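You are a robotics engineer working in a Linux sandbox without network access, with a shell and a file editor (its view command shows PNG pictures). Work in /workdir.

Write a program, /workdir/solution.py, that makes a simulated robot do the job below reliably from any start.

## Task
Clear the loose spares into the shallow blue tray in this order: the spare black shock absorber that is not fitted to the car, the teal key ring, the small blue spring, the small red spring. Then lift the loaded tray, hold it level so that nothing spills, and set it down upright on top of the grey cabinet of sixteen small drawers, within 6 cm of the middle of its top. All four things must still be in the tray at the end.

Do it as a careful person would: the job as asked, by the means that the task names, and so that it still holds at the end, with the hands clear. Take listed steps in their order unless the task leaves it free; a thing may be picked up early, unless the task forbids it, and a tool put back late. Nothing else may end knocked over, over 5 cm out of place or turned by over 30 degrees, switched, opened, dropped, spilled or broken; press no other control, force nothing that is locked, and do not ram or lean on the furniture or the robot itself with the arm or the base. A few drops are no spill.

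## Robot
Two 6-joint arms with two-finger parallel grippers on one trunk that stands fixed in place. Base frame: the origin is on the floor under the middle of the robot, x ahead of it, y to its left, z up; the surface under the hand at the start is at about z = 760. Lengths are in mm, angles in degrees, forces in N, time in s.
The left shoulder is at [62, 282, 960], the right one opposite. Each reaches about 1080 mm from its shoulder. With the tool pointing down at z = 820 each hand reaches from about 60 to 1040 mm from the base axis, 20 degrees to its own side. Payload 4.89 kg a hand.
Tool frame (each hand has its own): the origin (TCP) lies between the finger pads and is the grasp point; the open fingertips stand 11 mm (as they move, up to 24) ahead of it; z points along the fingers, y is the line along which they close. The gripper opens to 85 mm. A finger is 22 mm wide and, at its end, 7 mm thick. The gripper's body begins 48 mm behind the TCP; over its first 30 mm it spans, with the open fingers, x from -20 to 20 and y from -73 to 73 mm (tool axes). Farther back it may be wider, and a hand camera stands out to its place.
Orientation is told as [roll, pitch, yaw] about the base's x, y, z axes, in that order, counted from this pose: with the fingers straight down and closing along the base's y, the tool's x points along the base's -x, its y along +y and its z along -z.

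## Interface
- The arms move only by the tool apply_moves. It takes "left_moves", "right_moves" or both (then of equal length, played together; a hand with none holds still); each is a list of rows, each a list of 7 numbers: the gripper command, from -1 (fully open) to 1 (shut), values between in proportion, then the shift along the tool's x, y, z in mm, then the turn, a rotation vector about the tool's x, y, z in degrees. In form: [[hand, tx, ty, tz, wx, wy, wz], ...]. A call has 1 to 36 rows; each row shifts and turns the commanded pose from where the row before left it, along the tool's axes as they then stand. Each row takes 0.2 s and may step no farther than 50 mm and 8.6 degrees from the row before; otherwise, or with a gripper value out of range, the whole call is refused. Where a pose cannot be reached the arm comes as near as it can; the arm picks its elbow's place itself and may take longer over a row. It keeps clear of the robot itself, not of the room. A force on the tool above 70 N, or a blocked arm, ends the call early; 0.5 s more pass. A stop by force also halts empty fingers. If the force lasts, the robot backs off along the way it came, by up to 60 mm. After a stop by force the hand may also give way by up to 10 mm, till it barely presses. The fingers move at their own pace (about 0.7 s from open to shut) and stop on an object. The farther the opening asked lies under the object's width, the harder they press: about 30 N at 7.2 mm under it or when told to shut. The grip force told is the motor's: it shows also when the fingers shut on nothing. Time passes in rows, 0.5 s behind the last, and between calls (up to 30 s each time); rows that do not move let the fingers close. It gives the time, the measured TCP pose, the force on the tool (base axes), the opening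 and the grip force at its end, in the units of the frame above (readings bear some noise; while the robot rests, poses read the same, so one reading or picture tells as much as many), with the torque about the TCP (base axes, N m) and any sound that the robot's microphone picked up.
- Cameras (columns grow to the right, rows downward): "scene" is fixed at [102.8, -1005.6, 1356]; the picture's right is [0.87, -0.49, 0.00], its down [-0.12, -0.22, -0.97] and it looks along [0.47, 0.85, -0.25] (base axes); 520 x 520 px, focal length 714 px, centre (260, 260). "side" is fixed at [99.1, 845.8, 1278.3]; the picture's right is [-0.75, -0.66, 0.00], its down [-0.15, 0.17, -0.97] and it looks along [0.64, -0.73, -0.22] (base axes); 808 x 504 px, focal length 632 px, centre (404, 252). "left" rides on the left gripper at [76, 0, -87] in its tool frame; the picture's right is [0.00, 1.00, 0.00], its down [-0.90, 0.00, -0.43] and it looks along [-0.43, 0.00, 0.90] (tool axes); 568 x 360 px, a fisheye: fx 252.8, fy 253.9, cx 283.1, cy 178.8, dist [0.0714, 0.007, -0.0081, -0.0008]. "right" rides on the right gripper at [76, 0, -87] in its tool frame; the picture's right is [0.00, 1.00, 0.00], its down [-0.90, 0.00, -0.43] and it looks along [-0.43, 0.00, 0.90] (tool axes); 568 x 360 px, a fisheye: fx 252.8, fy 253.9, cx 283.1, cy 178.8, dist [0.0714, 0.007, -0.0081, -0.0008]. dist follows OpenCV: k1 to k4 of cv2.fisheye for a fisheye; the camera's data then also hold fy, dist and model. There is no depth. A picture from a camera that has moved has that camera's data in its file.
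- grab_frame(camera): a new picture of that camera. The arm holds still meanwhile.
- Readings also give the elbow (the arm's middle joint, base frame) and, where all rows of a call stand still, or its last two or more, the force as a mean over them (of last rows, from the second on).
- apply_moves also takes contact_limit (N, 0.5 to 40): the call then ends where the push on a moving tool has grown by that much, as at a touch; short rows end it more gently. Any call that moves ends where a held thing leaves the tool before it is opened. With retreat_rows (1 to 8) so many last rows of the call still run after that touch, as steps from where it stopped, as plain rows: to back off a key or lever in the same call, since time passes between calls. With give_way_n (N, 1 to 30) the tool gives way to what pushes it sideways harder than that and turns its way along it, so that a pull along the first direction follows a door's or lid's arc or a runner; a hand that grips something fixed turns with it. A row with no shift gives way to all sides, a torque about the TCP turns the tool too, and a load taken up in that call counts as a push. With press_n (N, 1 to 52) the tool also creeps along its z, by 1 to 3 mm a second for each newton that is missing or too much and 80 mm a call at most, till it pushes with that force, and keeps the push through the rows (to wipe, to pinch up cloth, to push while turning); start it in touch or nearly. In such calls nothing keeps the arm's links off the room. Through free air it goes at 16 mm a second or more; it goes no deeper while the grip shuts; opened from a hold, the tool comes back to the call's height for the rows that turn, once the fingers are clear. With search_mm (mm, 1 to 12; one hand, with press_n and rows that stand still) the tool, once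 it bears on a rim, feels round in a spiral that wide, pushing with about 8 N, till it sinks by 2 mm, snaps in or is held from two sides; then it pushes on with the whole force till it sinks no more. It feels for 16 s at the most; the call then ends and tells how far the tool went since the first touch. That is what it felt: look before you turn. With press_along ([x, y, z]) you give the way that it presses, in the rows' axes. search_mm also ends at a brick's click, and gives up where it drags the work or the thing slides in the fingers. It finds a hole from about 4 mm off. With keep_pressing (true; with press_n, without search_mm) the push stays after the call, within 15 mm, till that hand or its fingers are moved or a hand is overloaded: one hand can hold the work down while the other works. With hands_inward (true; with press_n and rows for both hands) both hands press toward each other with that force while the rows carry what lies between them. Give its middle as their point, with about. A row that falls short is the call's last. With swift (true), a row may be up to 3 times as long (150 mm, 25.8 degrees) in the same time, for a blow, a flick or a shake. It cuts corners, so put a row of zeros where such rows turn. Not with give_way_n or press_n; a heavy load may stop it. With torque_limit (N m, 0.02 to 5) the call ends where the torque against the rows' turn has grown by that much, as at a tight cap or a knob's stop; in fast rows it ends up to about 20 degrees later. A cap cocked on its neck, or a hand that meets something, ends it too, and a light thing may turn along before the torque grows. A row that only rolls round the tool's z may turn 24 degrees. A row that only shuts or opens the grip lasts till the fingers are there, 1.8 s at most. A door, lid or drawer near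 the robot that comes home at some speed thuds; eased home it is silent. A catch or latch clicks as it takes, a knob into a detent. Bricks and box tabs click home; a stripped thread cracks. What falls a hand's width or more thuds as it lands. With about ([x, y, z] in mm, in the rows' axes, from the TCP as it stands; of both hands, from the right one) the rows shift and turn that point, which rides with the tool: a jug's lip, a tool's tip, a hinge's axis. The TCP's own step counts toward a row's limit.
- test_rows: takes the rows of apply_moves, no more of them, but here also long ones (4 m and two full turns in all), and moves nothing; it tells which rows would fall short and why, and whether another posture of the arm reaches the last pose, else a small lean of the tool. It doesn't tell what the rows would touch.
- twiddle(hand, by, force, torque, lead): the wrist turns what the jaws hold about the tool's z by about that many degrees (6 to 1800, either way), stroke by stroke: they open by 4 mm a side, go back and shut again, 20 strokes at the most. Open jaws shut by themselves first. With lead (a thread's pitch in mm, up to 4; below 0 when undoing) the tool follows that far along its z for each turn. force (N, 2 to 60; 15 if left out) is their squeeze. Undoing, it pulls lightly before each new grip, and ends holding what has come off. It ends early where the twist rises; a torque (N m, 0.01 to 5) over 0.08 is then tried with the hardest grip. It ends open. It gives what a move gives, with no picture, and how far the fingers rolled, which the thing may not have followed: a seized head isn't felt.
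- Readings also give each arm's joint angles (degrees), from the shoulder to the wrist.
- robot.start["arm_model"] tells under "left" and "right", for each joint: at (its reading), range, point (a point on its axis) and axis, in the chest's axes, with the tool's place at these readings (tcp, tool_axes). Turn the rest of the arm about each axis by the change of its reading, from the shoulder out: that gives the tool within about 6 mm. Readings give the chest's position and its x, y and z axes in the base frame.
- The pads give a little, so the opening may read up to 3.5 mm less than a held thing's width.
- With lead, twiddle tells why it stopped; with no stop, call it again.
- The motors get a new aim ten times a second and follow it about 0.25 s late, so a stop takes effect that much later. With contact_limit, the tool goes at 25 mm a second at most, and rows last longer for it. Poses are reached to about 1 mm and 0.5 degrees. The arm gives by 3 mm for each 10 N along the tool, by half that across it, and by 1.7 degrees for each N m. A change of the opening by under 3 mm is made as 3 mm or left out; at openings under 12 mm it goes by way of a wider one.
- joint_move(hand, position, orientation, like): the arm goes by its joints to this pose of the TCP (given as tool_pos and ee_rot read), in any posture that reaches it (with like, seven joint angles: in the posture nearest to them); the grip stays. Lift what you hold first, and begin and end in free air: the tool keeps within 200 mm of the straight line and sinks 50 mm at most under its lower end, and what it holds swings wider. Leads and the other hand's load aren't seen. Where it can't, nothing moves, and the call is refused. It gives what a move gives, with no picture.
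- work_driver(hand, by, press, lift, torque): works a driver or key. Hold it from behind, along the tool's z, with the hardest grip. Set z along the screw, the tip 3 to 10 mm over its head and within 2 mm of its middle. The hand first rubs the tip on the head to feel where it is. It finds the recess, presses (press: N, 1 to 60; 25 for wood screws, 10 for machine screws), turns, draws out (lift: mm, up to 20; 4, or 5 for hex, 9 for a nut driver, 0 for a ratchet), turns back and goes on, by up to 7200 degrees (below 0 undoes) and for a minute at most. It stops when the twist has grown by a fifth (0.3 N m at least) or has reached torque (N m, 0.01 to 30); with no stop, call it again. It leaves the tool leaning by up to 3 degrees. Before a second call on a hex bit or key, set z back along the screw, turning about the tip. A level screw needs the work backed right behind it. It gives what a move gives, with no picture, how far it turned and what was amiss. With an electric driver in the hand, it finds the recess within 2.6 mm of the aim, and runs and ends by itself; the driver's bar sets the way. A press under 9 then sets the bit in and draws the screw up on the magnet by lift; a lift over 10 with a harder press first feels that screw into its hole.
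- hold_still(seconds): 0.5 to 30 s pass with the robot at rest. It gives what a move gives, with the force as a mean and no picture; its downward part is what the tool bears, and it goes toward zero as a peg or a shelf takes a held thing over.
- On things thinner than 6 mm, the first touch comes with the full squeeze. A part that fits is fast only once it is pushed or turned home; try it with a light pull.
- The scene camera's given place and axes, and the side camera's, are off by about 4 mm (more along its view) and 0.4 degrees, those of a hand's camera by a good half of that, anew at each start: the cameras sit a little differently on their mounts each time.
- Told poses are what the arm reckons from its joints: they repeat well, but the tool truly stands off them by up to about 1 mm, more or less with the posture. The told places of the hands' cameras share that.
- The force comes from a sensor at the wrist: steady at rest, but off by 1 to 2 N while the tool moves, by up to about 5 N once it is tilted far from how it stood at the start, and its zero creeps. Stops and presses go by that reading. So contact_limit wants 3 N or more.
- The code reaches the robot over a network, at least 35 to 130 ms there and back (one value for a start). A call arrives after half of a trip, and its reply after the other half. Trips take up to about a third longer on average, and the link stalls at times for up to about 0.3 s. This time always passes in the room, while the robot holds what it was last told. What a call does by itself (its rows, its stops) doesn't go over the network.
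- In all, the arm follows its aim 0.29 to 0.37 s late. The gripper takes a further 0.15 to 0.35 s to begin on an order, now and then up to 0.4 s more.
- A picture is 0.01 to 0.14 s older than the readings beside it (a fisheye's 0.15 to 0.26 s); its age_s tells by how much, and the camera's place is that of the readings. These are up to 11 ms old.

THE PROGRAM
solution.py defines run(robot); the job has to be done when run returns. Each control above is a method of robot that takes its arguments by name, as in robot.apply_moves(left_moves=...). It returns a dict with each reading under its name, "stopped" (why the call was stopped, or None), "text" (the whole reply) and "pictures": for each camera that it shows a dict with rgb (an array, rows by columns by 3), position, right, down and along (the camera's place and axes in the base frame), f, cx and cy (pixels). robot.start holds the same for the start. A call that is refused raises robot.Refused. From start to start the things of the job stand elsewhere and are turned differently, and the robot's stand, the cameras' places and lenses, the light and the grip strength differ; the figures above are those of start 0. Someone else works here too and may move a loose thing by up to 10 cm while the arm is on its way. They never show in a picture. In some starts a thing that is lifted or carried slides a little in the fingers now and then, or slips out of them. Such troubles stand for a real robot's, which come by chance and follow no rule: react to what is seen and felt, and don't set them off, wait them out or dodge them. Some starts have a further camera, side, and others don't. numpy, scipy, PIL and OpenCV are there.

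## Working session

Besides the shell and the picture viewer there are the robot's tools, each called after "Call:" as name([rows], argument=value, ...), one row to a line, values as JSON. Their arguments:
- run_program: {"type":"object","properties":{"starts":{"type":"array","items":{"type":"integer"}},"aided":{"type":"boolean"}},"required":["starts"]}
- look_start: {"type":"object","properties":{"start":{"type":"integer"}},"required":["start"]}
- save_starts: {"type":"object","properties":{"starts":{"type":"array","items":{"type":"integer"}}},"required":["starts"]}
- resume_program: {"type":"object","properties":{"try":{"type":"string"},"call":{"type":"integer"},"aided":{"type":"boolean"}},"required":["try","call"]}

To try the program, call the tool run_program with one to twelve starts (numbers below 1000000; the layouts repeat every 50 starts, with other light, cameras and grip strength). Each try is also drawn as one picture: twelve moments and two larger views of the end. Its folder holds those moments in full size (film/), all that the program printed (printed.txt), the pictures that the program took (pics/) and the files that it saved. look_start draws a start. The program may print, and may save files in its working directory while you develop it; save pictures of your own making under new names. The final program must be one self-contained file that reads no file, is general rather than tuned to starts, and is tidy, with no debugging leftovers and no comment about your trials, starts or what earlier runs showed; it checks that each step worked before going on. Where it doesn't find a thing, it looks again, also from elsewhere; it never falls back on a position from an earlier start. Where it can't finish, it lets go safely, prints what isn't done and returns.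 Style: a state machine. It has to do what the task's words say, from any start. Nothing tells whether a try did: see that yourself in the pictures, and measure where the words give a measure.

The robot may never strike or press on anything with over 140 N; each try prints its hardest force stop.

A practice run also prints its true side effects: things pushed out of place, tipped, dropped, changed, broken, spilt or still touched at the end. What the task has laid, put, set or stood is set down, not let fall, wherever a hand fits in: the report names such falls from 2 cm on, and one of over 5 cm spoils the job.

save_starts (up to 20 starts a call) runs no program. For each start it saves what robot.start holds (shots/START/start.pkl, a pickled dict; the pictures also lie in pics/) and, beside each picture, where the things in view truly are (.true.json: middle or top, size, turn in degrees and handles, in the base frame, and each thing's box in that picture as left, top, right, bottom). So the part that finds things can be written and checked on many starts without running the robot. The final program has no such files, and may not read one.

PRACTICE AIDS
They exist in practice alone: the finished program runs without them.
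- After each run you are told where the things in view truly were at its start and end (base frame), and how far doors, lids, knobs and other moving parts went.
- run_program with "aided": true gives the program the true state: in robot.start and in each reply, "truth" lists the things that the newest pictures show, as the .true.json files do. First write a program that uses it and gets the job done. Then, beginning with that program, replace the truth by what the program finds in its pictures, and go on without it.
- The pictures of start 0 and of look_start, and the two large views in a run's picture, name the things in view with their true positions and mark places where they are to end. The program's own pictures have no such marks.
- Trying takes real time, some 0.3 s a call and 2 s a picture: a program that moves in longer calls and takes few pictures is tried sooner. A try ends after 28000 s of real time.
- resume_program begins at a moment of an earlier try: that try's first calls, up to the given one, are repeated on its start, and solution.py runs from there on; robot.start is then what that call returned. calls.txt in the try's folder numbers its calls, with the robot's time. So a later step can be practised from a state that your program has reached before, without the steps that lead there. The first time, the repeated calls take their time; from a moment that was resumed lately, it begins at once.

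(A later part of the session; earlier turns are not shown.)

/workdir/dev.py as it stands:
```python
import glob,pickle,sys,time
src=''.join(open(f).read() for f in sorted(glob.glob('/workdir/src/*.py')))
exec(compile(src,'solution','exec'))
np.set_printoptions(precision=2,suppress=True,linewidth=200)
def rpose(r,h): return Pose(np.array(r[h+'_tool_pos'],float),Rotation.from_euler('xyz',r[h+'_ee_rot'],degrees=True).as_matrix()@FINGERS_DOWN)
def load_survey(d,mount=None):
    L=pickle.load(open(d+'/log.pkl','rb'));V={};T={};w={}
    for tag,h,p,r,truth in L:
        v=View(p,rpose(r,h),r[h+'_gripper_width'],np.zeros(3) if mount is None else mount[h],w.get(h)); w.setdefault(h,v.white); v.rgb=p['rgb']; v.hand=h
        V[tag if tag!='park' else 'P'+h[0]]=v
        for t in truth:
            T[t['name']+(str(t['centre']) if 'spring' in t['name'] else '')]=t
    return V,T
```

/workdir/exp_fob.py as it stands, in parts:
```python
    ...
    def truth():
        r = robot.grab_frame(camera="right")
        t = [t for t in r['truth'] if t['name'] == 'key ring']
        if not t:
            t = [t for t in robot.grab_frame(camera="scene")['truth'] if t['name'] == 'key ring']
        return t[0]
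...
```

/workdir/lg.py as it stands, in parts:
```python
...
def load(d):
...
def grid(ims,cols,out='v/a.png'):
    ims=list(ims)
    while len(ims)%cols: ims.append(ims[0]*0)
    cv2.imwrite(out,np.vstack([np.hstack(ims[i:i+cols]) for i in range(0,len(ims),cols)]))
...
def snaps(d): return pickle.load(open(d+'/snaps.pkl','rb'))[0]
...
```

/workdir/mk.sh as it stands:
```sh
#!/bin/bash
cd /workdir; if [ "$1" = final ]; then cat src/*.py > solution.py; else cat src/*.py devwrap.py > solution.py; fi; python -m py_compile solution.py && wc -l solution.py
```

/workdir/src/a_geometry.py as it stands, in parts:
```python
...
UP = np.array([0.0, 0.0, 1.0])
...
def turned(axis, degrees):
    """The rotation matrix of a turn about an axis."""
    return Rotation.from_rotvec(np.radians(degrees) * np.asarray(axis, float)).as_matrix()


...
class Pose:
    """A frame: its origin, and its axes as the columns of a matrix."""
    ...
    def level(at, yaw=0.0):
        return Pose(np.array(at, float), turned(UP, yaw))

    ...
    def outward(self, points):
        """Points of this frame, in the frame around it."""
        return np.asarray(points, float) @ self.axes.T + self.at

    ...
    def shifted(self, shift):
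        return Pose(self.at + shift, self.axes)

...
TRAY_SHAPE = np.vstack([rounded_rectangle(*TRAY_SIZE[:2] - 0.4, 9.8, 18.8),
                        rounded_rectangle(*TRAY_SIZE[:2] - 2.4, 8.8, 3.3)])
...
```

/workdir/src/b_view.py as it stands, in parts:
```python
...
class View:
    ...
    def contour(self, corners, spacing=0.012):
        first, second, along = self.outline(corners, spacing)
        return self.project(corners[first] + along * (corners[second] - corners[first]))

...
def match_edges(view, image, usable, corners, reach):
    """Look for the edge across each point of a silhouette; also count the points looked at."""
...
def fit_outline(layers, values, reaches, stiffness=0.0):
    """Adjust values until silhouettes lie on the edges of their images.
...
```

```bash
cd /workdir; cat lg.py t13.py su.py ed.py lo.sh; ls runs | tail -30
```

```text
from dev import *
def load(d):
    L=pickle.load(open(d+'/log.pkl','rb')); V=[]
    mount={}
    for e in L: mount[e['hand']]=e['mount']
    for e in L:
        v=View(e['picture'],Pose(*e['tool']),e['opening'],mount[e['hand']],e['white']); v.rgb=e['picture']['rgb']; v.e=e; v.truth={}
        for t in e['truth'] or []: v.truth.setdefault(t['name'],[]).append(t)
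        V.append(v)
    return V
def show(d,idx,cols=2,sc=1.0,out='v/a.png',crop=None):
    L=pickle.load(open(d+'/log.pkl','rb')); ims=[]
    for i in idx:
        im=L[i]['picture']['rgb']
        if crop: im=im[crop[1]:crop[3],crop[0]:crop[2]]
        im=cv2.resize(np.ascontiguousarray(im[:,:,::-1]),None,fx=sc,fy=sc,interpolation=cv2.INTER_CUBIC if sc>1 else cv2.INTER_AREA)
        cv2.putText(im,'%d %s'%(i,L[i]['state']),(4,14),0,0.45,(0,255,255),1); ims.append(im)
    grid(ims,cols,out)
def grid(ims,cols,out='v/a.png'):
    ims=list(ims)
    while len(ims)%cols: ims.append(ims[0]*0)
    cv2.imwrite(out,np.vstack([np.hstack(ims[i:i+cols]) for i in range(0,len(ims),cols)]))
import types
def snaps(d): return pickle.load(open(d+'/snaps.pkl','rb'))[0]
def restore(d,i):
    S,st=pickle.load(open(d+'/snaps.pkl','rb')); s=S[i]; job=Job(types.SimpleNamespace(start=st)); r=job.room; P=lambda p: None if p is None else Pose(*p)
    by={x.name:x for x in SPARES}
    r.cabinet=P(s['cabinet']); r.tray=P(s['tray'])
    if s['filled'] is not None:
        r.clutter=Clutter(r.cabinet); f=r.clutter.filled; r.clutter.filled=np.unpackbits(s['filled'])[:f.size].reshape(f.shape).astype(bool)
    r.spares={by[k]:Place(P(p),z) for k,(p,z) in s['spares'].items()}; r.contents={by[k]:Place(P(p),z) for k,(p,z) in s['contents'].items()}
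    for a,(p,o,l) in zip(job.arms,s['arms']): a.pose=P(p); a.opening=a.asked_opening=o; a.load=l and Load(P(l[0]),l[1],l[2])
    job.spare=by.get(s['spare']); job.extra=s['extra']
    return job
def desc(p):
    R = turned(UP, -p.yaw) @ p.axes
    if p.axes[2, 2] > 0: return '%s yaw %.1f tilt %.1f' % (p.at, p.yaw, np.degrees(np.arccos(min(1, p.axes[2, 2]))))
    return '%s yaw %.0f pitch %.0f roll %.0f' % (p.at, wrapped(p.yaw + 180), -np.degrees(np.arcsin(R[2, 0])), np.degrees(np.arcsin(R[1, 2])))
def heights(room,c,r=16,step=2):
    C=room.clutter;C.distance(np.zeros((1,3)));solid=C._distances==0
    H=np.where(solid.any(2),solid.sum(2)*5-1,0)
    i,j=((c[:2]-C.LOW[:2])/5).round().astype(int)
    for a in range(i+r,i-r-1,-step): print(' '.join('%3d'%H[a,b] if H[a,b] else '  .' for b in range(j+r,j-r-1,-step)))
if __name__=='__main__':
    a=sys.argv; show(a[1],eval(a[2]),int(a[3]),float(a[4]),crop=eval(a[5]) if len(a)>5 else None)
from lg import *
def rebuild(d,upto,V=None):
    V=V or load(d); S=snaps(d); job=restore(d,upto); r=job.room; r.clutter=Clutter(r.cabinet); done=0
    for k in range(len(S)):
        if k>upto: break
        if S[k]['filled'] is None or S[k]['n']<=done: continue
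        vs=[v for v in V[done:S[k]['n']] if v.e['state'] in('find_cabinet','scan_bench','locate')]; done=S[k]['n']
        if vs:
            j=restore(d,k).room; j.clutter=r.clutter; j.take_in(vs)
    return job
def hmap(room,c,R=90,sc=3):
    C=room.clutter;C.distance(np.zeros((1,3)));solid=C._distances==0
    H=np.pad(np.where(solid.any(2),solid.sum(2)*5-1,0),50); i,j=((c[:2]-C.LOW[:2])/5).round().astype(int)+50; n=R//5
    h=H[i-n:i+n+1,j-n:j+n+1][::-1,::-1]; im=cv2.applyColorMap(np.clip(h*2.5,0,255).astype(np.uint8),cv2.COLORMAP_JET); im[h==0]=255
    im=cv2.resize(im,None,fx=5*sc,fy=5*sc,interpolation=cv2.INTER_NEAREST); o=C.LOW[:2]+(np.array([i,j])-50+n+0.5)*5
    P=lambda p:(int((o[1]-p[1])*sc),int((o[0]-p[0])*sc))
    for s,p in room.spares.items(): cv2.polylines(im,[np.array([P(q) for q in p.pose.outward(box_around(p.size))[[0,2,6,4]]])],True,(0,0,0),1)
    for pose,size in ((room.tray,TRAY_SIZE),(room.cabinet,CABINET_SIZE)):
        if pose: cv2.polylines(im,[np.array([P(q) for q in pose.outward(box_around(size))[[0,2,6,4]]])],True,(0,0,0),1)
    return im,P
if __name__=='__main__':
  ims=[]
  for d,dy in (('runs/013_start1',0),('runs/013_start13',-50)):
    S=snaps(d); picks=[k for k,s in enumerate(S) if s['tag']=='pick']; V=load(d)
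    for job in (restore(d,picks[0]),restore(d,picks[2]),rebuild(d,picks[2],V)):
        im,P=hmap(job.room,np.array([900,-170+dy])); cv2.line(im,P((877,-143+dy)),P((925,-182+dy)),(0,0,255),1); ims.append(im)
  grid(ims,3)
import sys,glob,re
def summary(d):
    L=open(d+'/log.txt').read().splitlines(); out=[]
    for i,l in enumerate(L):
        if l.startswith('=='):
            n=l.split(' cpu')[0][3:].strip()
            if n.startswith(('choose','locate','recover','inspect','park','find_cab')): continue
            n=n.replace('shock absorber','shock').replace(' spring','').replace(' ring','')
            out.append(' >' if n.startswith(('put','set_tray')) else ' | '+(n[5:] if n.startswith('pick') else n.split()[0].split('_')[0].upper()))
        elif 'grasp cost' in l:
            c,s=re.search(r'cost (\S+) skew (\S+)',l).groups()
            if float(c)>1.5: out.append(' c'+c)
            if s!='0' and 'key' in ''.join(out).split('|')[-1]: out.append(' s'+s)
        elif 'lower goal' in l:
            m=re.search(r'pitch (\S+) roll (\S+) above (\S+)',l); p,r,a=[float(x) for x in m.groups()]
            out.append((' p%.0f'%p if p else '')+(' r%.0f'%r if r else '')+' a%.0f'%a)
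        elif 'held' in l[:8] and 'true-est' in l:
            e=[float(x) for x in re.search(r'\[(.*)\]',l).group(1).split()]; t=re.search(r'tilt (\S+)',l).group(1)
            if max(map(abs,e))>4.5 and 'key' not in l or max(map(abs,e))>9 or (t not in('None',) and 7<float(t)<80): out.append(' HELD%s t%s'%([round(x) for x in e],t))
        elif '!!' in l: out.append(' !!'+l.split('!!')[1][:100])
        elif 'Error' in l: out.append('\n  '+l[:200])
        elif 'stopped' in l and 'changed by as much' not in l: out.append(' STOP('+l.split('hand): ')[-1][:40]+')')
        if 'SOUND' in l: out.append(' '+l[l.index('SOUND'):][:50])
    print(d[5:],''.join(out))
for d in sorted(glob.glob('runs/%03d_start%s'%(int(sys.argv[1]),sys.argv[2] if len(sys.argv)>2 else '*'))): summary(d)
def sub(p,a,b,n=1):
    p='/workdir/src/'+p; s=open(p).read(); assert a in s,(p,a); open(p,'w').write(s.replace(a,b) if n==0 else s.replace(a,b,n))
def between(p,a,b,new):
    p='/workdir/src/'+p; s=open(p).read(); i=s.index(a); j=s.index(b,i) if b else len(s); open(p,'w').write(s[:i]+new+s[j:])
#!/bin/bash
# lo.sh run start from-pattern [to-pattern]: compact log
sed -n "/${3:-noted tray}/,/${4:-XXXX}/p" /workdir/runs/$(printf %03d $1)_start$2/log.txt | grep -v "^== choose" | grep -Ev "look [0-9]+ [lr] $" | sed -E 's/stopped in row ([0-9]+) \((left|right) hand\): /STOP\1 /; s/the force on the tool changed.*/touch/; s/apply //; s/^ +/ /' | cut -c1-${W:-170}
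003_start0
004_start1
004_start10
004_start11
004_start13
004_start16
004_start19
004_start3
004_start8
005_start0
006_start0
007_start0
008_start0
009_start11
010_start11
011_start1
011_start10
011_start13
011_start17
011_start19
011_start3
012_start11
013_start0
013_start1
013_start13
013_start17
013_start2
013_start4
013_start5
013_start6
```

View /workdir/start0/pics/000_scene.png

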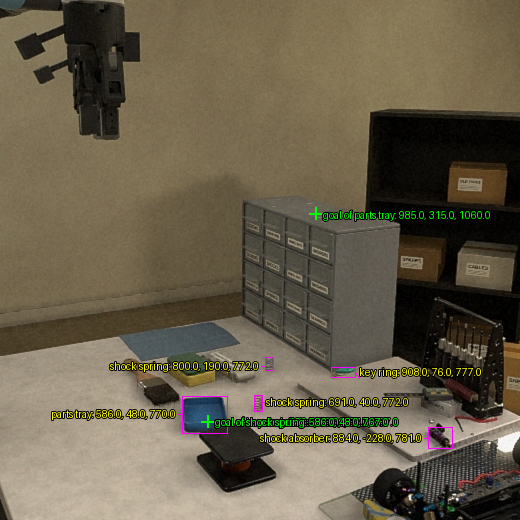

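```bash
cd /workdir; cat dev.py; ./mk.sh; python su.py 13; python t13.py; grep -n "look" runs/013_start1/log.txt | sed -n 12,40p | cut -c1-120
```

```text
import glob,pickle,sys,time
src=''.join(open(f).read() for f in sorted(glob.glob('/workdir/src/*.py')))
exec(compile(src,'solution','exec'))
np.set_printoptions(precision=2,suppress=True,linewidth=200)
def rpose(r,h): return Pose(np.array(r[h+'_tool_pos'],float),Rotation.from_euler('xyz',r[h+'_ee_rot'],degrees=True).as_matrix()@FINGERS_DOWN)
def load_survey(d,mount=None):
    L=pickle.load(open(d+'/log.pkl','rb'));V={};T={};w={}
    for tag,h,p,r,truth in L:
        v=View(p,rpose(r,h),r[h+'_gripper_width'],np.zeros(3) if mount is None else mount[h],w.get(h)); w.setdefault(h,v.white); v.rgb=p['rgb']; v.hand=h
        V[tag if tag!='park' else 'P'+h[0]]=v
        for t in truth:
            T[t['name']+(str(t['centre']) if 'spring' in t['name'] else '')]=t
    return V,T
1754 solution.py
013_start0  | SCAN | shock p-6 a-6 > p-6 a0 | key c7.8 s50 p30 r-4 a-3 !! lose_load the key ring is not in the hand | key c4.7 s20 p36 r-4 a-1 > HELD[3, -6, 2] t37 p36 r-4 a1 | blue !! pick the blue spring does not show under the hand | blue a-1 > a-2 | red a-0 > a-0 | TAKE p-28 a-1 > p-28 r-1 a2 !! travel there is no clear way for the left arm !! travel there is no clear way for the left arm !! travel there is no clear way for the left arm !! travel there is no clear way for the left arm !! travel there is no clear way for the left arm !! travel there is no clear way for the left arm !! travel there is no clear way for the left arm !! travel there is no clear way for the left arm !! travel there is no clear way for the left arm !! travel there is no clear way for the left arm !! travel there is no clear way for the left arm !! travel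 there is no clear way for the left arm !! travel there is no clear way for the left arm !! travel there is no clear way for the left arm !! travel there is no clear way for the left arm !! travel there is no clear way for the left arm !! travel there is no clear way for the left arm !! travel there is no clear way for the left arm !! travel there is no clear way for the left arm | GIVE
013_start1  | SCAN | SHIFT a-0 > p-1 r-3 a6 | shock p-12 a-3 > HELD[0, 0, 0] t11 p-12 a0 | key p-6 a2 !! lose_load the key ring is not in the hand | key s10 p12 a-9 > HELD[-7, 5, 2] t12 p12 a0 | blue a0 > a0 | red a1 > a-0 | TAKE p28 a-0 > p28 a0 | FINISH
013_start13  | SCAN | SHIFT p20 a0 > p20 a-0 | shock p12 a-6 > HELD[0, 4, 1] t12 p12 a-0 | key p6 a-0 !! lose_load the key ring is not in the hand | key c5.2 s40 p-12 r4 a-1 !! lose_load the key ring is not in the hand | key c2.6 s20 p6 r-4 a-4 > HELD[10, 2, 0] t2 p6 r-4 a1 HELD[10, 2, 0] t2 | blue a0 > HELD[-1, 0, 0] t8 a-0 | red a-1 > a-3 | TAKE p28 a-0 !! confirm_tray the tray has moved | TAKE p-28 a-0 > p-31 a-1 | FINISH
013_start17  | SCAN | SHIFT p20 a0 > STOP(the held thing left the tool; the comman) !! lose_load the tray is not in the hand | SHIFT a-0 > r-1 a-2 | shock p-6 a-6 > p-6 a0 | key c8.4 s50 !! pick the key ring does not show under the hand | key c2.6 s20 p24 r-4 a1 STOP(the held thing left the tool; the comman) !! lose_load the key ring is not in the hand | key c3.4 s20 p36 a0 > HELD[6, 1, -4] t35 p36 a0 | blue a-0 > a-2 | red a-0 > a6 | TAKE p28 a-1 !! confirm_tray the tray has moved | TAKE p-28 a-0 > p-28 r-1 a-0 | FINISH
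013_start2  | SCAN | shock p-6 a-3 > p-6 a-0 | key a-1 > a0 | blue a-0 !! lose_load the blue spring is not in the hand | blue a1 > a-2 | red a0 > a-0 | TAKE p28 a0 > p28 a-1 | FINISH
013_start4  | SCAN | shock a-1 > a2 | key p-12 a3 > HELD[6, -2, 1] t12 p-12 a0 | blue a0 > a-3 | red a-0 > a1 | TAKE p22 a-1 > p23 a-1 | FINISH
013_start5  | SCAN | SHIFT a1 > p-1 r1 a2 | shock p6 a-6 > p6 a0 | key a0 > a0 | blue a0 > a0 | red a-0 > a-1 | TAKE p22 a-1 > p22 a-0 | FINISH
013_start6  | SCAN | shock p-6 a-4 > p-6 a-1 | key a-1 > a-1 | blue a0 > a-2 | red !! pick the red spring does not show under the hand | red a1 > a-1 | TAKE p22 a-1 > p22 a-1 | FINISH
30:   #25 look 11 r 
32:   #27 look 12 r 
34:   #29 look 13 r 
45:   #32 look 14 l 
50:   #35 look 15 l 
54:   #37 look 16 l shock spr [938.0 327.0 784.0] -90
59:   #40 look 17 l parts tra [830.0 203.0 795.0] 107
63:   #42 look 18 l parts tra [669.0 -19.0 789.0] 137 tilt 3
75:   #49 look 19 l parts tra [670.0 -19.0 770.0] 138
81:   #52 look 20 r 
83:   #54 look 21 r 
89:   #57 look 22 r 
97:   #63 look 23 r shock abs [672.0 33.0 855.0] -81 tilt 11
101:   #65 look 24 r shock abs [687.0 -32.0 806.0] -153 tilt 1
106:   #67 look 25 r shock abs [687.0 -33.0 772.0] -153 tilt 1
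115:   #72 look 26 r 
121:   #74 look 27 r 
123:   #76 look 28 r 
129:   #79 look 29 r 
143:   #87 look 30 r key ring [903.0 -131.0 777.0] 111
145:   #89 look 31 r 
149:   #91 look 32 r 
151:   #93 look 33 r 
157:   #96 look 34 r 
165:   #102 look 35 r key ring [687.0 -51.0 854.0] 128 tilt 12
169:   #104 look 36 r key ring [657.0 -11.0 803.0] -123
174:   #106 look 37 r key ring [657.0 -9.0 767.0] -123
183:   #111 look 38 r 
189:   #113 look 39 r 
```

View /workdir/v/a.png

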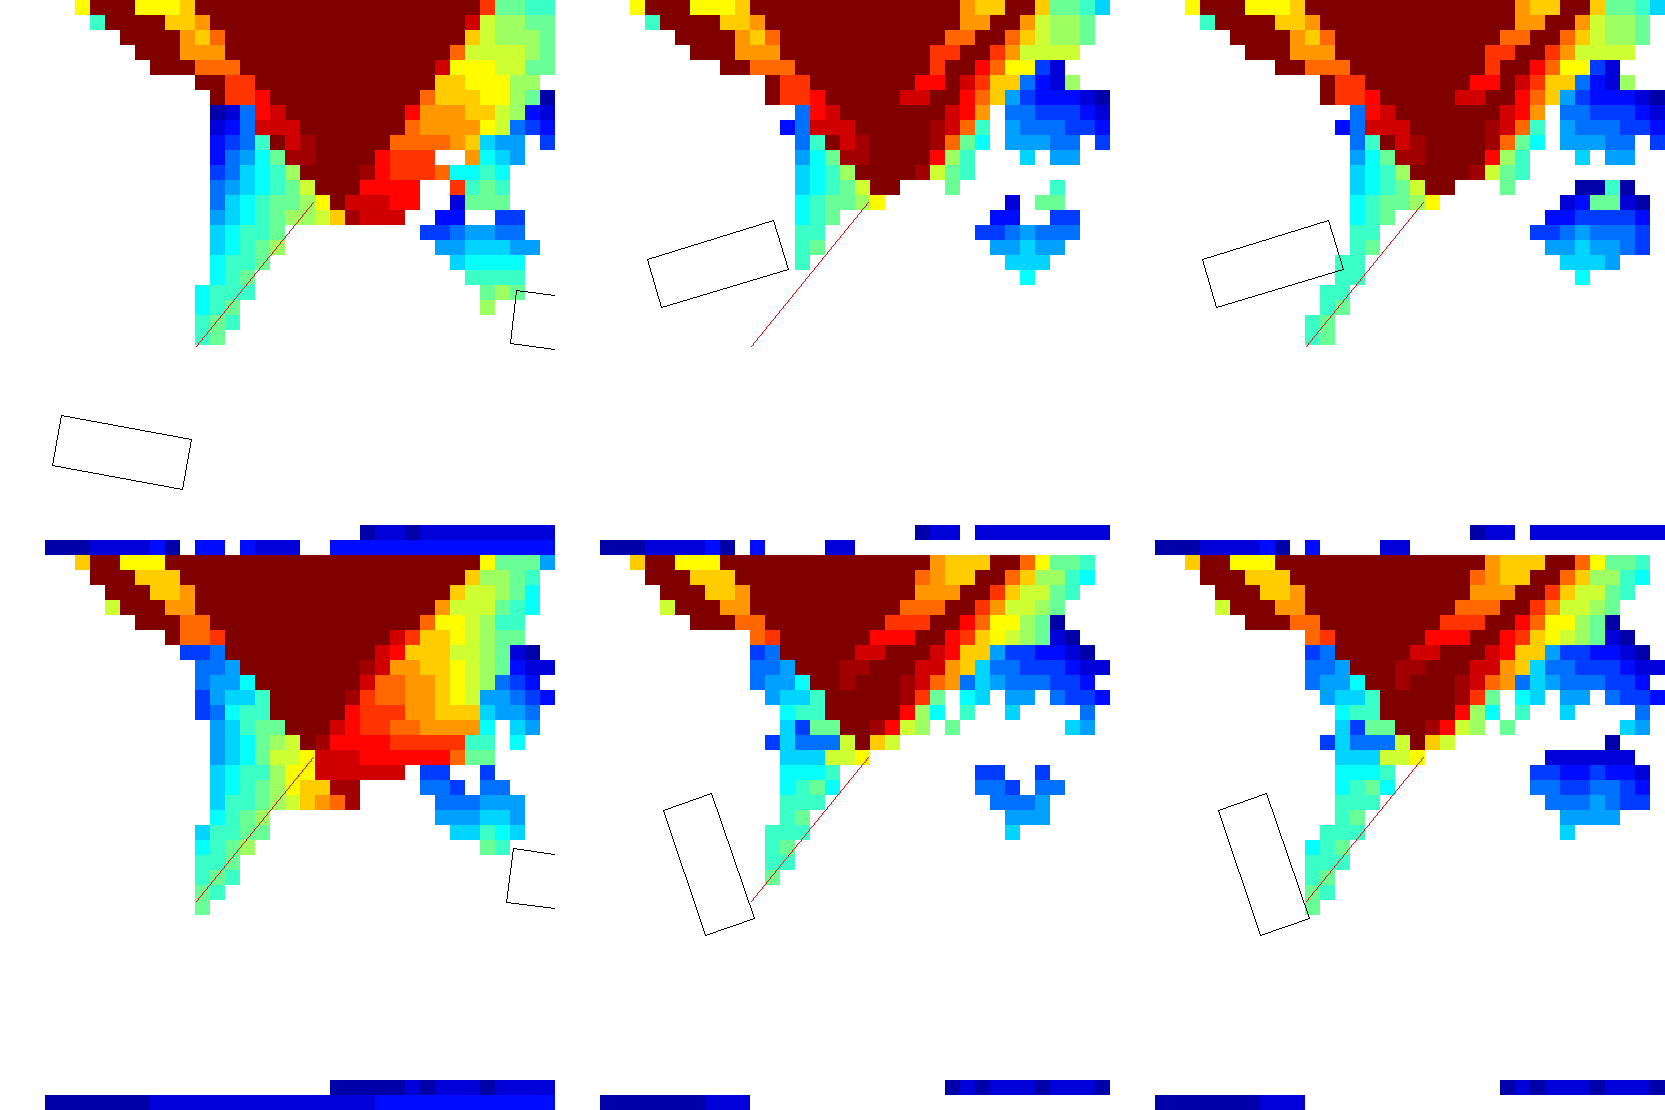

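```bash
cd /workdir; grep -n "== pick key\|== locate key" -A6 runs/013_start13/log.txt | grep "look" | head; python - <<'E'
from lg import *
ims=[]
for d,idx in (('runs/013_start1',(27,28,29)),('runs/013_start13',(27,28,29))):
    L=pickle.load(open(d+'/log.pkl','rb'))
    for i in idx:
        im=np.ascontiguousarray(L[i]['picture']['rgb'][:,:,::-1]); cv2.putText(im,'%d %s'%(i,L[i]['state']),(4,14),0,0.45,(0,255,255),1); ims.append(im)
grid(ims,3)
E
```

```text
121-   #74 look 27 r 
123-   #76 look 28 r 
129-   #79 look 29 r 
143-   #87 look 30 r key ring [885.0 -184.0 777.0] -151
145-   #89 look 31 r 
149-   #91 look 32 r 
151-   #93 look 33 r 
157-   #96 look 34 r 
171-   #104 look 35 r key ring [889.0 -190.0 777.0] -123
173-   #106 look 36 r 
```

View /workdir/v/a.png

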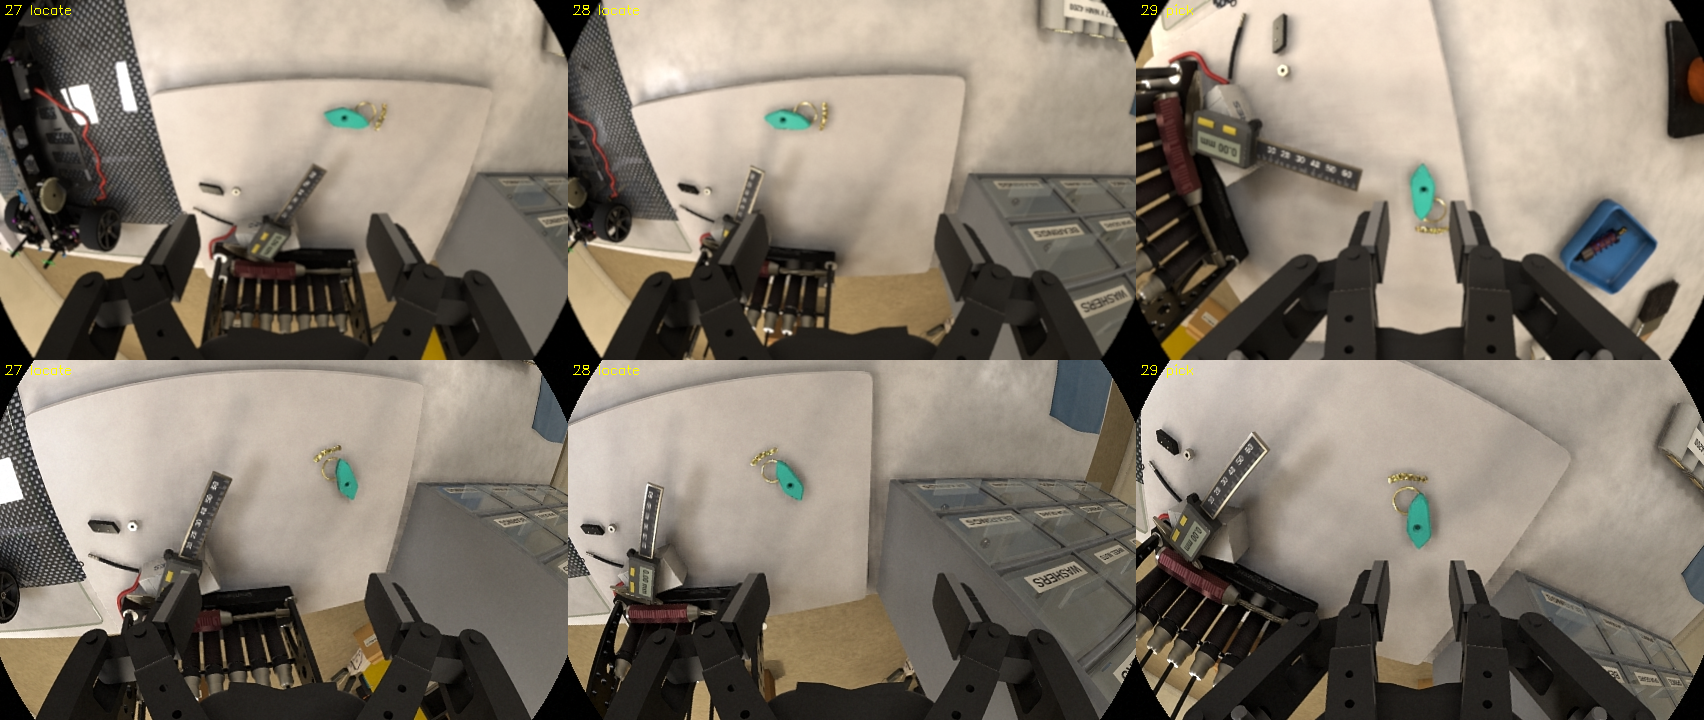

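```bash
cd /workdir; python - <<'E'
from lg import *
S,st=pickle.load(open('runs/013_start0/snaps.pkl','rb'))
print(st['arm_model']['left']['range'], st['arm_model']['left']['at'])
E
W=150 ./lo.sh 13 0 "== take_tray" "== recover" | head -50
```

```text
[[-170.0, 170.0], [-95.0, 112.0], [0.0, 0.0], [2.0, 164.0], [-66.0, 273.0], [-170.0, 170.0], [-175.0, 175.0]] [-0.91, -7.97, 0.0, 81.16, 73.21, 89.78, -0.94]
== take_tray  cpu 27
 #147 r n17 t316 [379.8 -381.3 1197.5] [0.5 -0.1 -0.2] w 85.3 0.1 F [-0.2 -0.2 -0.1] 
 #148 l n15 t320 [635.3 47.4 873.6] [0.1 0.4 0.3] w 85.3 0.0 F [-0.3 0.1 0.1] 
 noted tray [587.6 46.5 760.0] yaw 68.6 tilt 0.0 |true-est [-1.6 1.5 0.0] yaw -111 tilt 0
 grasp cost 0.9 skew 0
 #150 l n21 t327 [587.7 46.5 831.3] [0.3 27.9 -111.4] w 85.3 0.2 F [-0.9 0.4 0.2] 
 noted tray [586.0 46.5 760.0] yaw 68.8 tilt 0.0 |true-est [-0.0 1.5 0.0] yaw -111 tilt 0
 #152 l n20 t331 [585.9 46.4 779.6] [0.3 27.9 -111.4] w 85.3 0.1 F [-1.3 -0.2 0.3] 
 lower goal [585.8 45.9 780.7] yaw -111 pitch -28 roll -0 above -1.1
 noted tray [586.3 46.0 760.0] yaw 68.7 tilt 0.0 |true-est [-0.3 2.0 0.0] yaw -111 tilt 0
 #154 l n1 t333 [586.0 46.3 779.6] [-0.1 27.9 -111.6] w 74.8 29.7 F [-1.1 -0.1 1.1] 
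 #155 l n4 t335 [586.1 46.6 802.2] [-0.1 27.9 -111.6] w 74.8 29.5 F [-0.7 -0.2 -0.6] 
== set_tray  cpu 30
 #156 look 53 l shock abs [592.0 61.0 794.0] 27 | parts tra [586.0 48.0 792.0] -112 | key ring [577.0 29.0 790.0] 19 | shock spr [579.0 82.0 799.0] -1
 held tray yaw 69 true-est [-0.4 1.7 -0.6] yaw -112 tilt 0
 in hand [586.6 46.4 780.7] yaw 69.3 tilt 4.1 true-est [-1.2 2.0 1.3] yaw -112 tilt 0
 #157 l n21 t340 [804.8 313.6 1104.7] [4.2 26.9 -158.8] w 74.8 29.7 F [-0.7 0.4 -0.3] 
 #158 look 54 l shock abs [820.0 317.0 1096.0] -22 tilt 4 | parts tra [806.0 313.0 1095.0] -161 tilt 4 | key ring [786.0 308.0 1093.0] -31 tilt 4 | sh
 held tray yaw 20 true-est [0.9 1.4 1.7] yaw -161 tilt 4
 in hand [806.3 311.4 1082.6] yaw 20.0 tilt 0.8 true-est [-0.2 1.7 2.4] yaw -161 tilt 4
 #159 l n9 t343 [975.8 313.5 1104.0] [4.2 26.0 -158.7] w 74.8 29.6 F [-0.6 0.3 0.0] 
 #160 look 55 l shock abs [991.0 317.0 1095.0] -22 tilt 4 | parts tra [977.0 313.0 1093.0] -161 tilt 4 | key ring [957.0 307.0 1092.0] -30 tilt 4 | sh
 held tray yaw 20 true-est [0.0 1.8 1.1] yaw -161 tilt 4
 in hand [976.5 311.3 1083.0] yaw 19.6 tilt 3.0 true-est [0.4 1.2 -0.0] yaw -161 tilt 4
 #161 l n36 t351 [976.8 297.5 1083.5] [4.5 27.3 -173.3] w 74.8 29.9 F [-0.4 0.5 1.0] STOP36 touch
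 lower goal [976.8 313.1 1081.0] yaw 160 pitch -28 roll -1 above 2.5
 #162 l n1 t352 [976.8 297.6 1083.4] [5.0 27.0 -173.1] w 85.3 0.1 F [-0.8 0.6 0.2] 
 #163 l n4 t354 [976.5 297.4 1105.4] [5.0 27.0 -173.1] w 85.3 0.1 F [-0.5 0.5 0.0] 
 noted tray [977.4 295.2 1060.0] yaw 4.9 tilt 0.0 |true-est [-0.4 17.8 23.0] yaw -161 tilt 4
== inspect  cpu 30
 !! travel there is no clear way for the left arm
== recover  cpu 30
```

```bash
cd /workdir; for s in 13 17; do W=160 ./lo.sh 13 $s "== take_tray" "== set_tray" | grep -v "^ #[0-9]* [lr] n" | head -24; echo; done
```

```text
== take_tray  cpu 49
 noted tray [716.0 -111.7 760.0] yaw 105.1 tilt 0.0 |true-est [-1.0 0.7 0.0] yaw 105 tilt 0
 grasp cost 0.9 skew 0
 noted tray [715.9 -111.6 760.0] yaw 105.2 tilt 0.0 |true-est [-0.9 0.6 0.0] yaw 105 tilt 0
 lower goal [712.6 -99.5 780.7] yaw -75 pitch 28 roll 0 above -0.3
 !! confirm_tray the tray has moved
== recover  cpu 52
== take_tray  cpu 53
 noted tray [716.2 -111.8 760.0] yaw 105.1 tilt 0.0 |true-est [-1.2 0.8 0.0] yaw 105 tilt 0
 grasp cost 1.3 skew 0
 noted tray [715.2 -111.0 760.0] yaw 105.1 tilt 0.0 |true-est [-0.2 -0.0 0.0] yaw 105 tilt 0
 lower goal [711.9 -98.8 780.7] yaw 105 pitch -28 roll -0 above -0.1
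 noted tray [714.9 -110.5 760.0] yaw 104.9 tilt 0.0 |true-est [0.1 -0.5 0.0] yaw 105 tilt 0
== set_tray  cpu 56

== take_tray  cpu 65
 noted tray [610.0 40.2 760.0] yaw 93.8 tilt 0.0 |true-est [-1.0 0.8 0.0] yaw -86 tilt 0
 grasp cost 0.7 skew 0
 noted tray [610.2 40.8 760.0] yaw 93.6 tilt 0.0 |true-est [-1.2 0.2 0.0] yaw -86 tilt 0
 lower goal [610.2 41.4 780.7] yaw -86 pitch 28 roll 0 above -1.1
 !! confirm_tray the tray has moved
== recover  cpu 67
== take_tray  cpu 68
 noted tray [610.3 40.2 760.0] yaw 93.8 tilt 0.0 |true-est [-1.3 0.8 0.0] yaw -86 tilt 0
 grasp cost 0.9 skew 0
 noted tray [610.4 40.5 760.0] yaw 94.0 tilt 0.0 |true-est [-1.4 0.5 0.0] yaw -86 tilt 0
 lower goal [610.5 39.9 780.7] yaw -86 pitch -28 roll -0 above -0.1
 noted tray [610.4 39.9 760.0] yaw 94.0 tilt 0.0 |true-est [-1.4 1.1 0.0] yaw -86 tilt 0
== set_tray  cpu 71
```

```bash
cd /workdir; cat > t14.py <<'E'
from lg import *
ims=[]
for d in ('runs/013_start13','runs/013_start17','runs/013_start2','runs/013_start0'):
    V=load(d); idx=[i for i,v in enumerate(V) if v.e['state']=='take_tray']; v=V[idx[2]]
    t=v.truth['parts tray'][0]; tray=Pose.level([*t['centre'][:2],760],t['yaw'])
    layers=[(v,np.clip(v.blue_over_red/0.3,0,1.5),v.open,lambda x:(tray@Pose.level([x[0],x[1],0],x[2])).outward(TRAY_SHAPE))]
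    print(d,fit_outline(layers,np.zeros(3),(12,8,5,3,3),0.02))
    m,n=match_edges(v,layers[0][1],v.open,tray.outward(TRAY_SHAPE),3); print(len(m[0]),n)
    im=np.ascontiguousarray(v.rgb[:,:,::-1]).copy(); im[~v.open]//=2
    for p in v.contour(tray.outward(TRAY_SHAPE)): cv2.circle(im,tuple(int(x) for x in p),1,(0,255,255),-1)
    for p in m[4]: cv2.circle(im,tuple(int(x) for x in p),1,(0,0,255),-1)
    ims.append(im)
grid(ims,2)
E
python t14.py
```

```text
runs/013_start13 (array([-0.93, -0.63, -0.27]), np.float64(0.5670731707317073))
91 165
runs/013_start17 (array([ 0.48,  1.51, -0.3 ]), np.float64(0.5689655172413793))
90 176
runs/013_start2 (array([ 0.3 , -0.11, -0.38]), np.float64(0.6993865030674846))
116 164
runs/013_start0 (array([ 1.73,  0.99, -0.33]), np.float64(0.8790322580645161))
127 127
```

View /workdir/v/a.png

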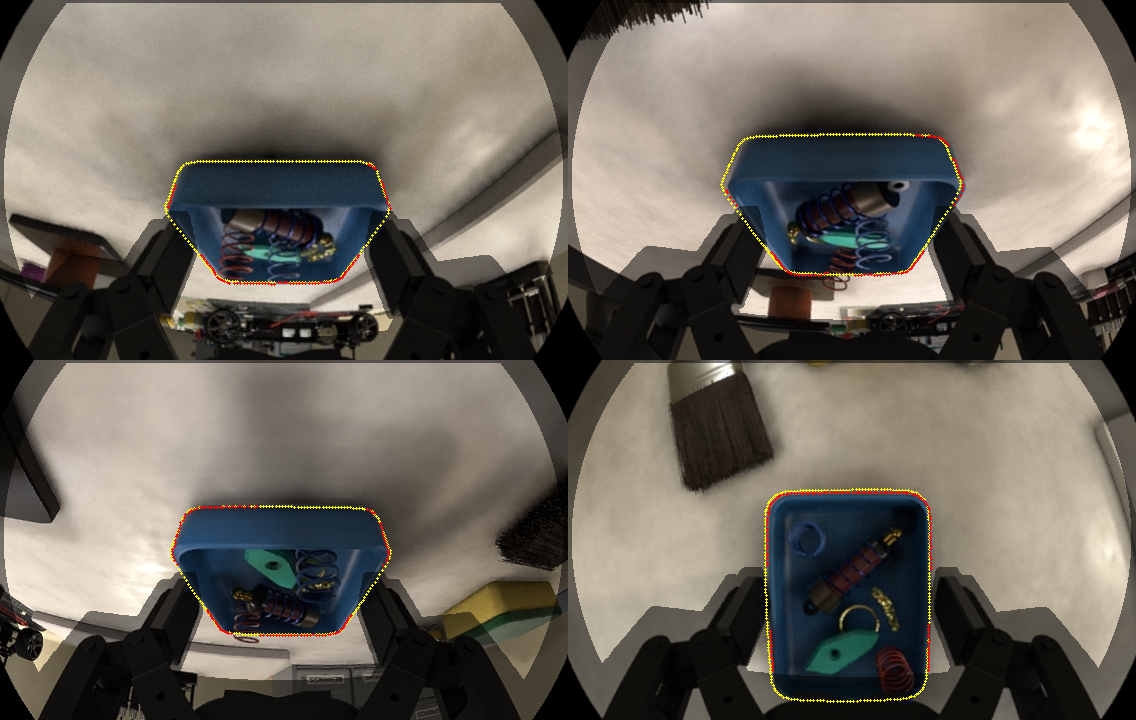

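```bash
cd /workdir; cat > t15.py <<'E'
from lg import *
rng=np.random.default_rng(0); R={}
for d in sorted(glob.glob('runs/013_*')):
    V=load(d)
    for i,v in enumerate(V):
        if v.e['state'] not in('take_tray','put','shift_tray') or 'parts tray' not in v.truth: continue
        t=v.truth['parts tray'][0]
        if abs(t['centre'][2]-770)>1: continue
        tray=Pose.level([*t['centre'][:2],760],t['yaw'])
        a=rng.uniform(0,360); wrong=tray.shifted(turned(UP,a)[:,0]*rng.uniform(15,60))
        for k in (0.3,0.2,0.15,0.1):
            out=[]
            for g in (tray,wrong):
                layers=[(v,np.clip(v.blue_over_red,0,0.45)/k,v.open,lambda x:(g@Pose.level([x[0],x[1],0],x[2])).outward(TRAY_SHAPE))]
                x,s=fit_outline(layers,np.zeros(3),(12,8,5,3,3),0.02); out+=[np.hypot(*x[:2]),s]
            R.setdefault(k,[]).append(out)
for k,r in R.items():
    r=np.array(r); print(k,len(r),'true share',np.percentile(r[:,1],[0,2,10,50]),'err',np.percentile(r[:,0],[50,90,100]),'wrong share(unmoved)',np.sort(r[r[:,2]<6,3])[-4:])
E
python t15.py
```

```text
0.3 141 true share [0.57 0.69 0.93 1.  ] err [0.94 1.82 3.66] wrong share(unmoved) [0.32 0.36 0.5  0.5 ]
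0.2 141 true share [0.81 0.88 0.94 1.  ] err [0.93 1.84 3.66] wrong share(unmoved) [0.36 0.41 0.49 0.63]
0.15 141 true share [0.81 0.9  0.94 1.  ] err [0.93 1.84 3.66] wrong share(unmoved) [0.34 0.49 0.49 0.65]
0.1 141 true share [0.81 0.9  0.94 1.  ] err [0.93 1.84 3.66] wrong share(unmoved) [0.45 0.5  0.51 0.65]
```

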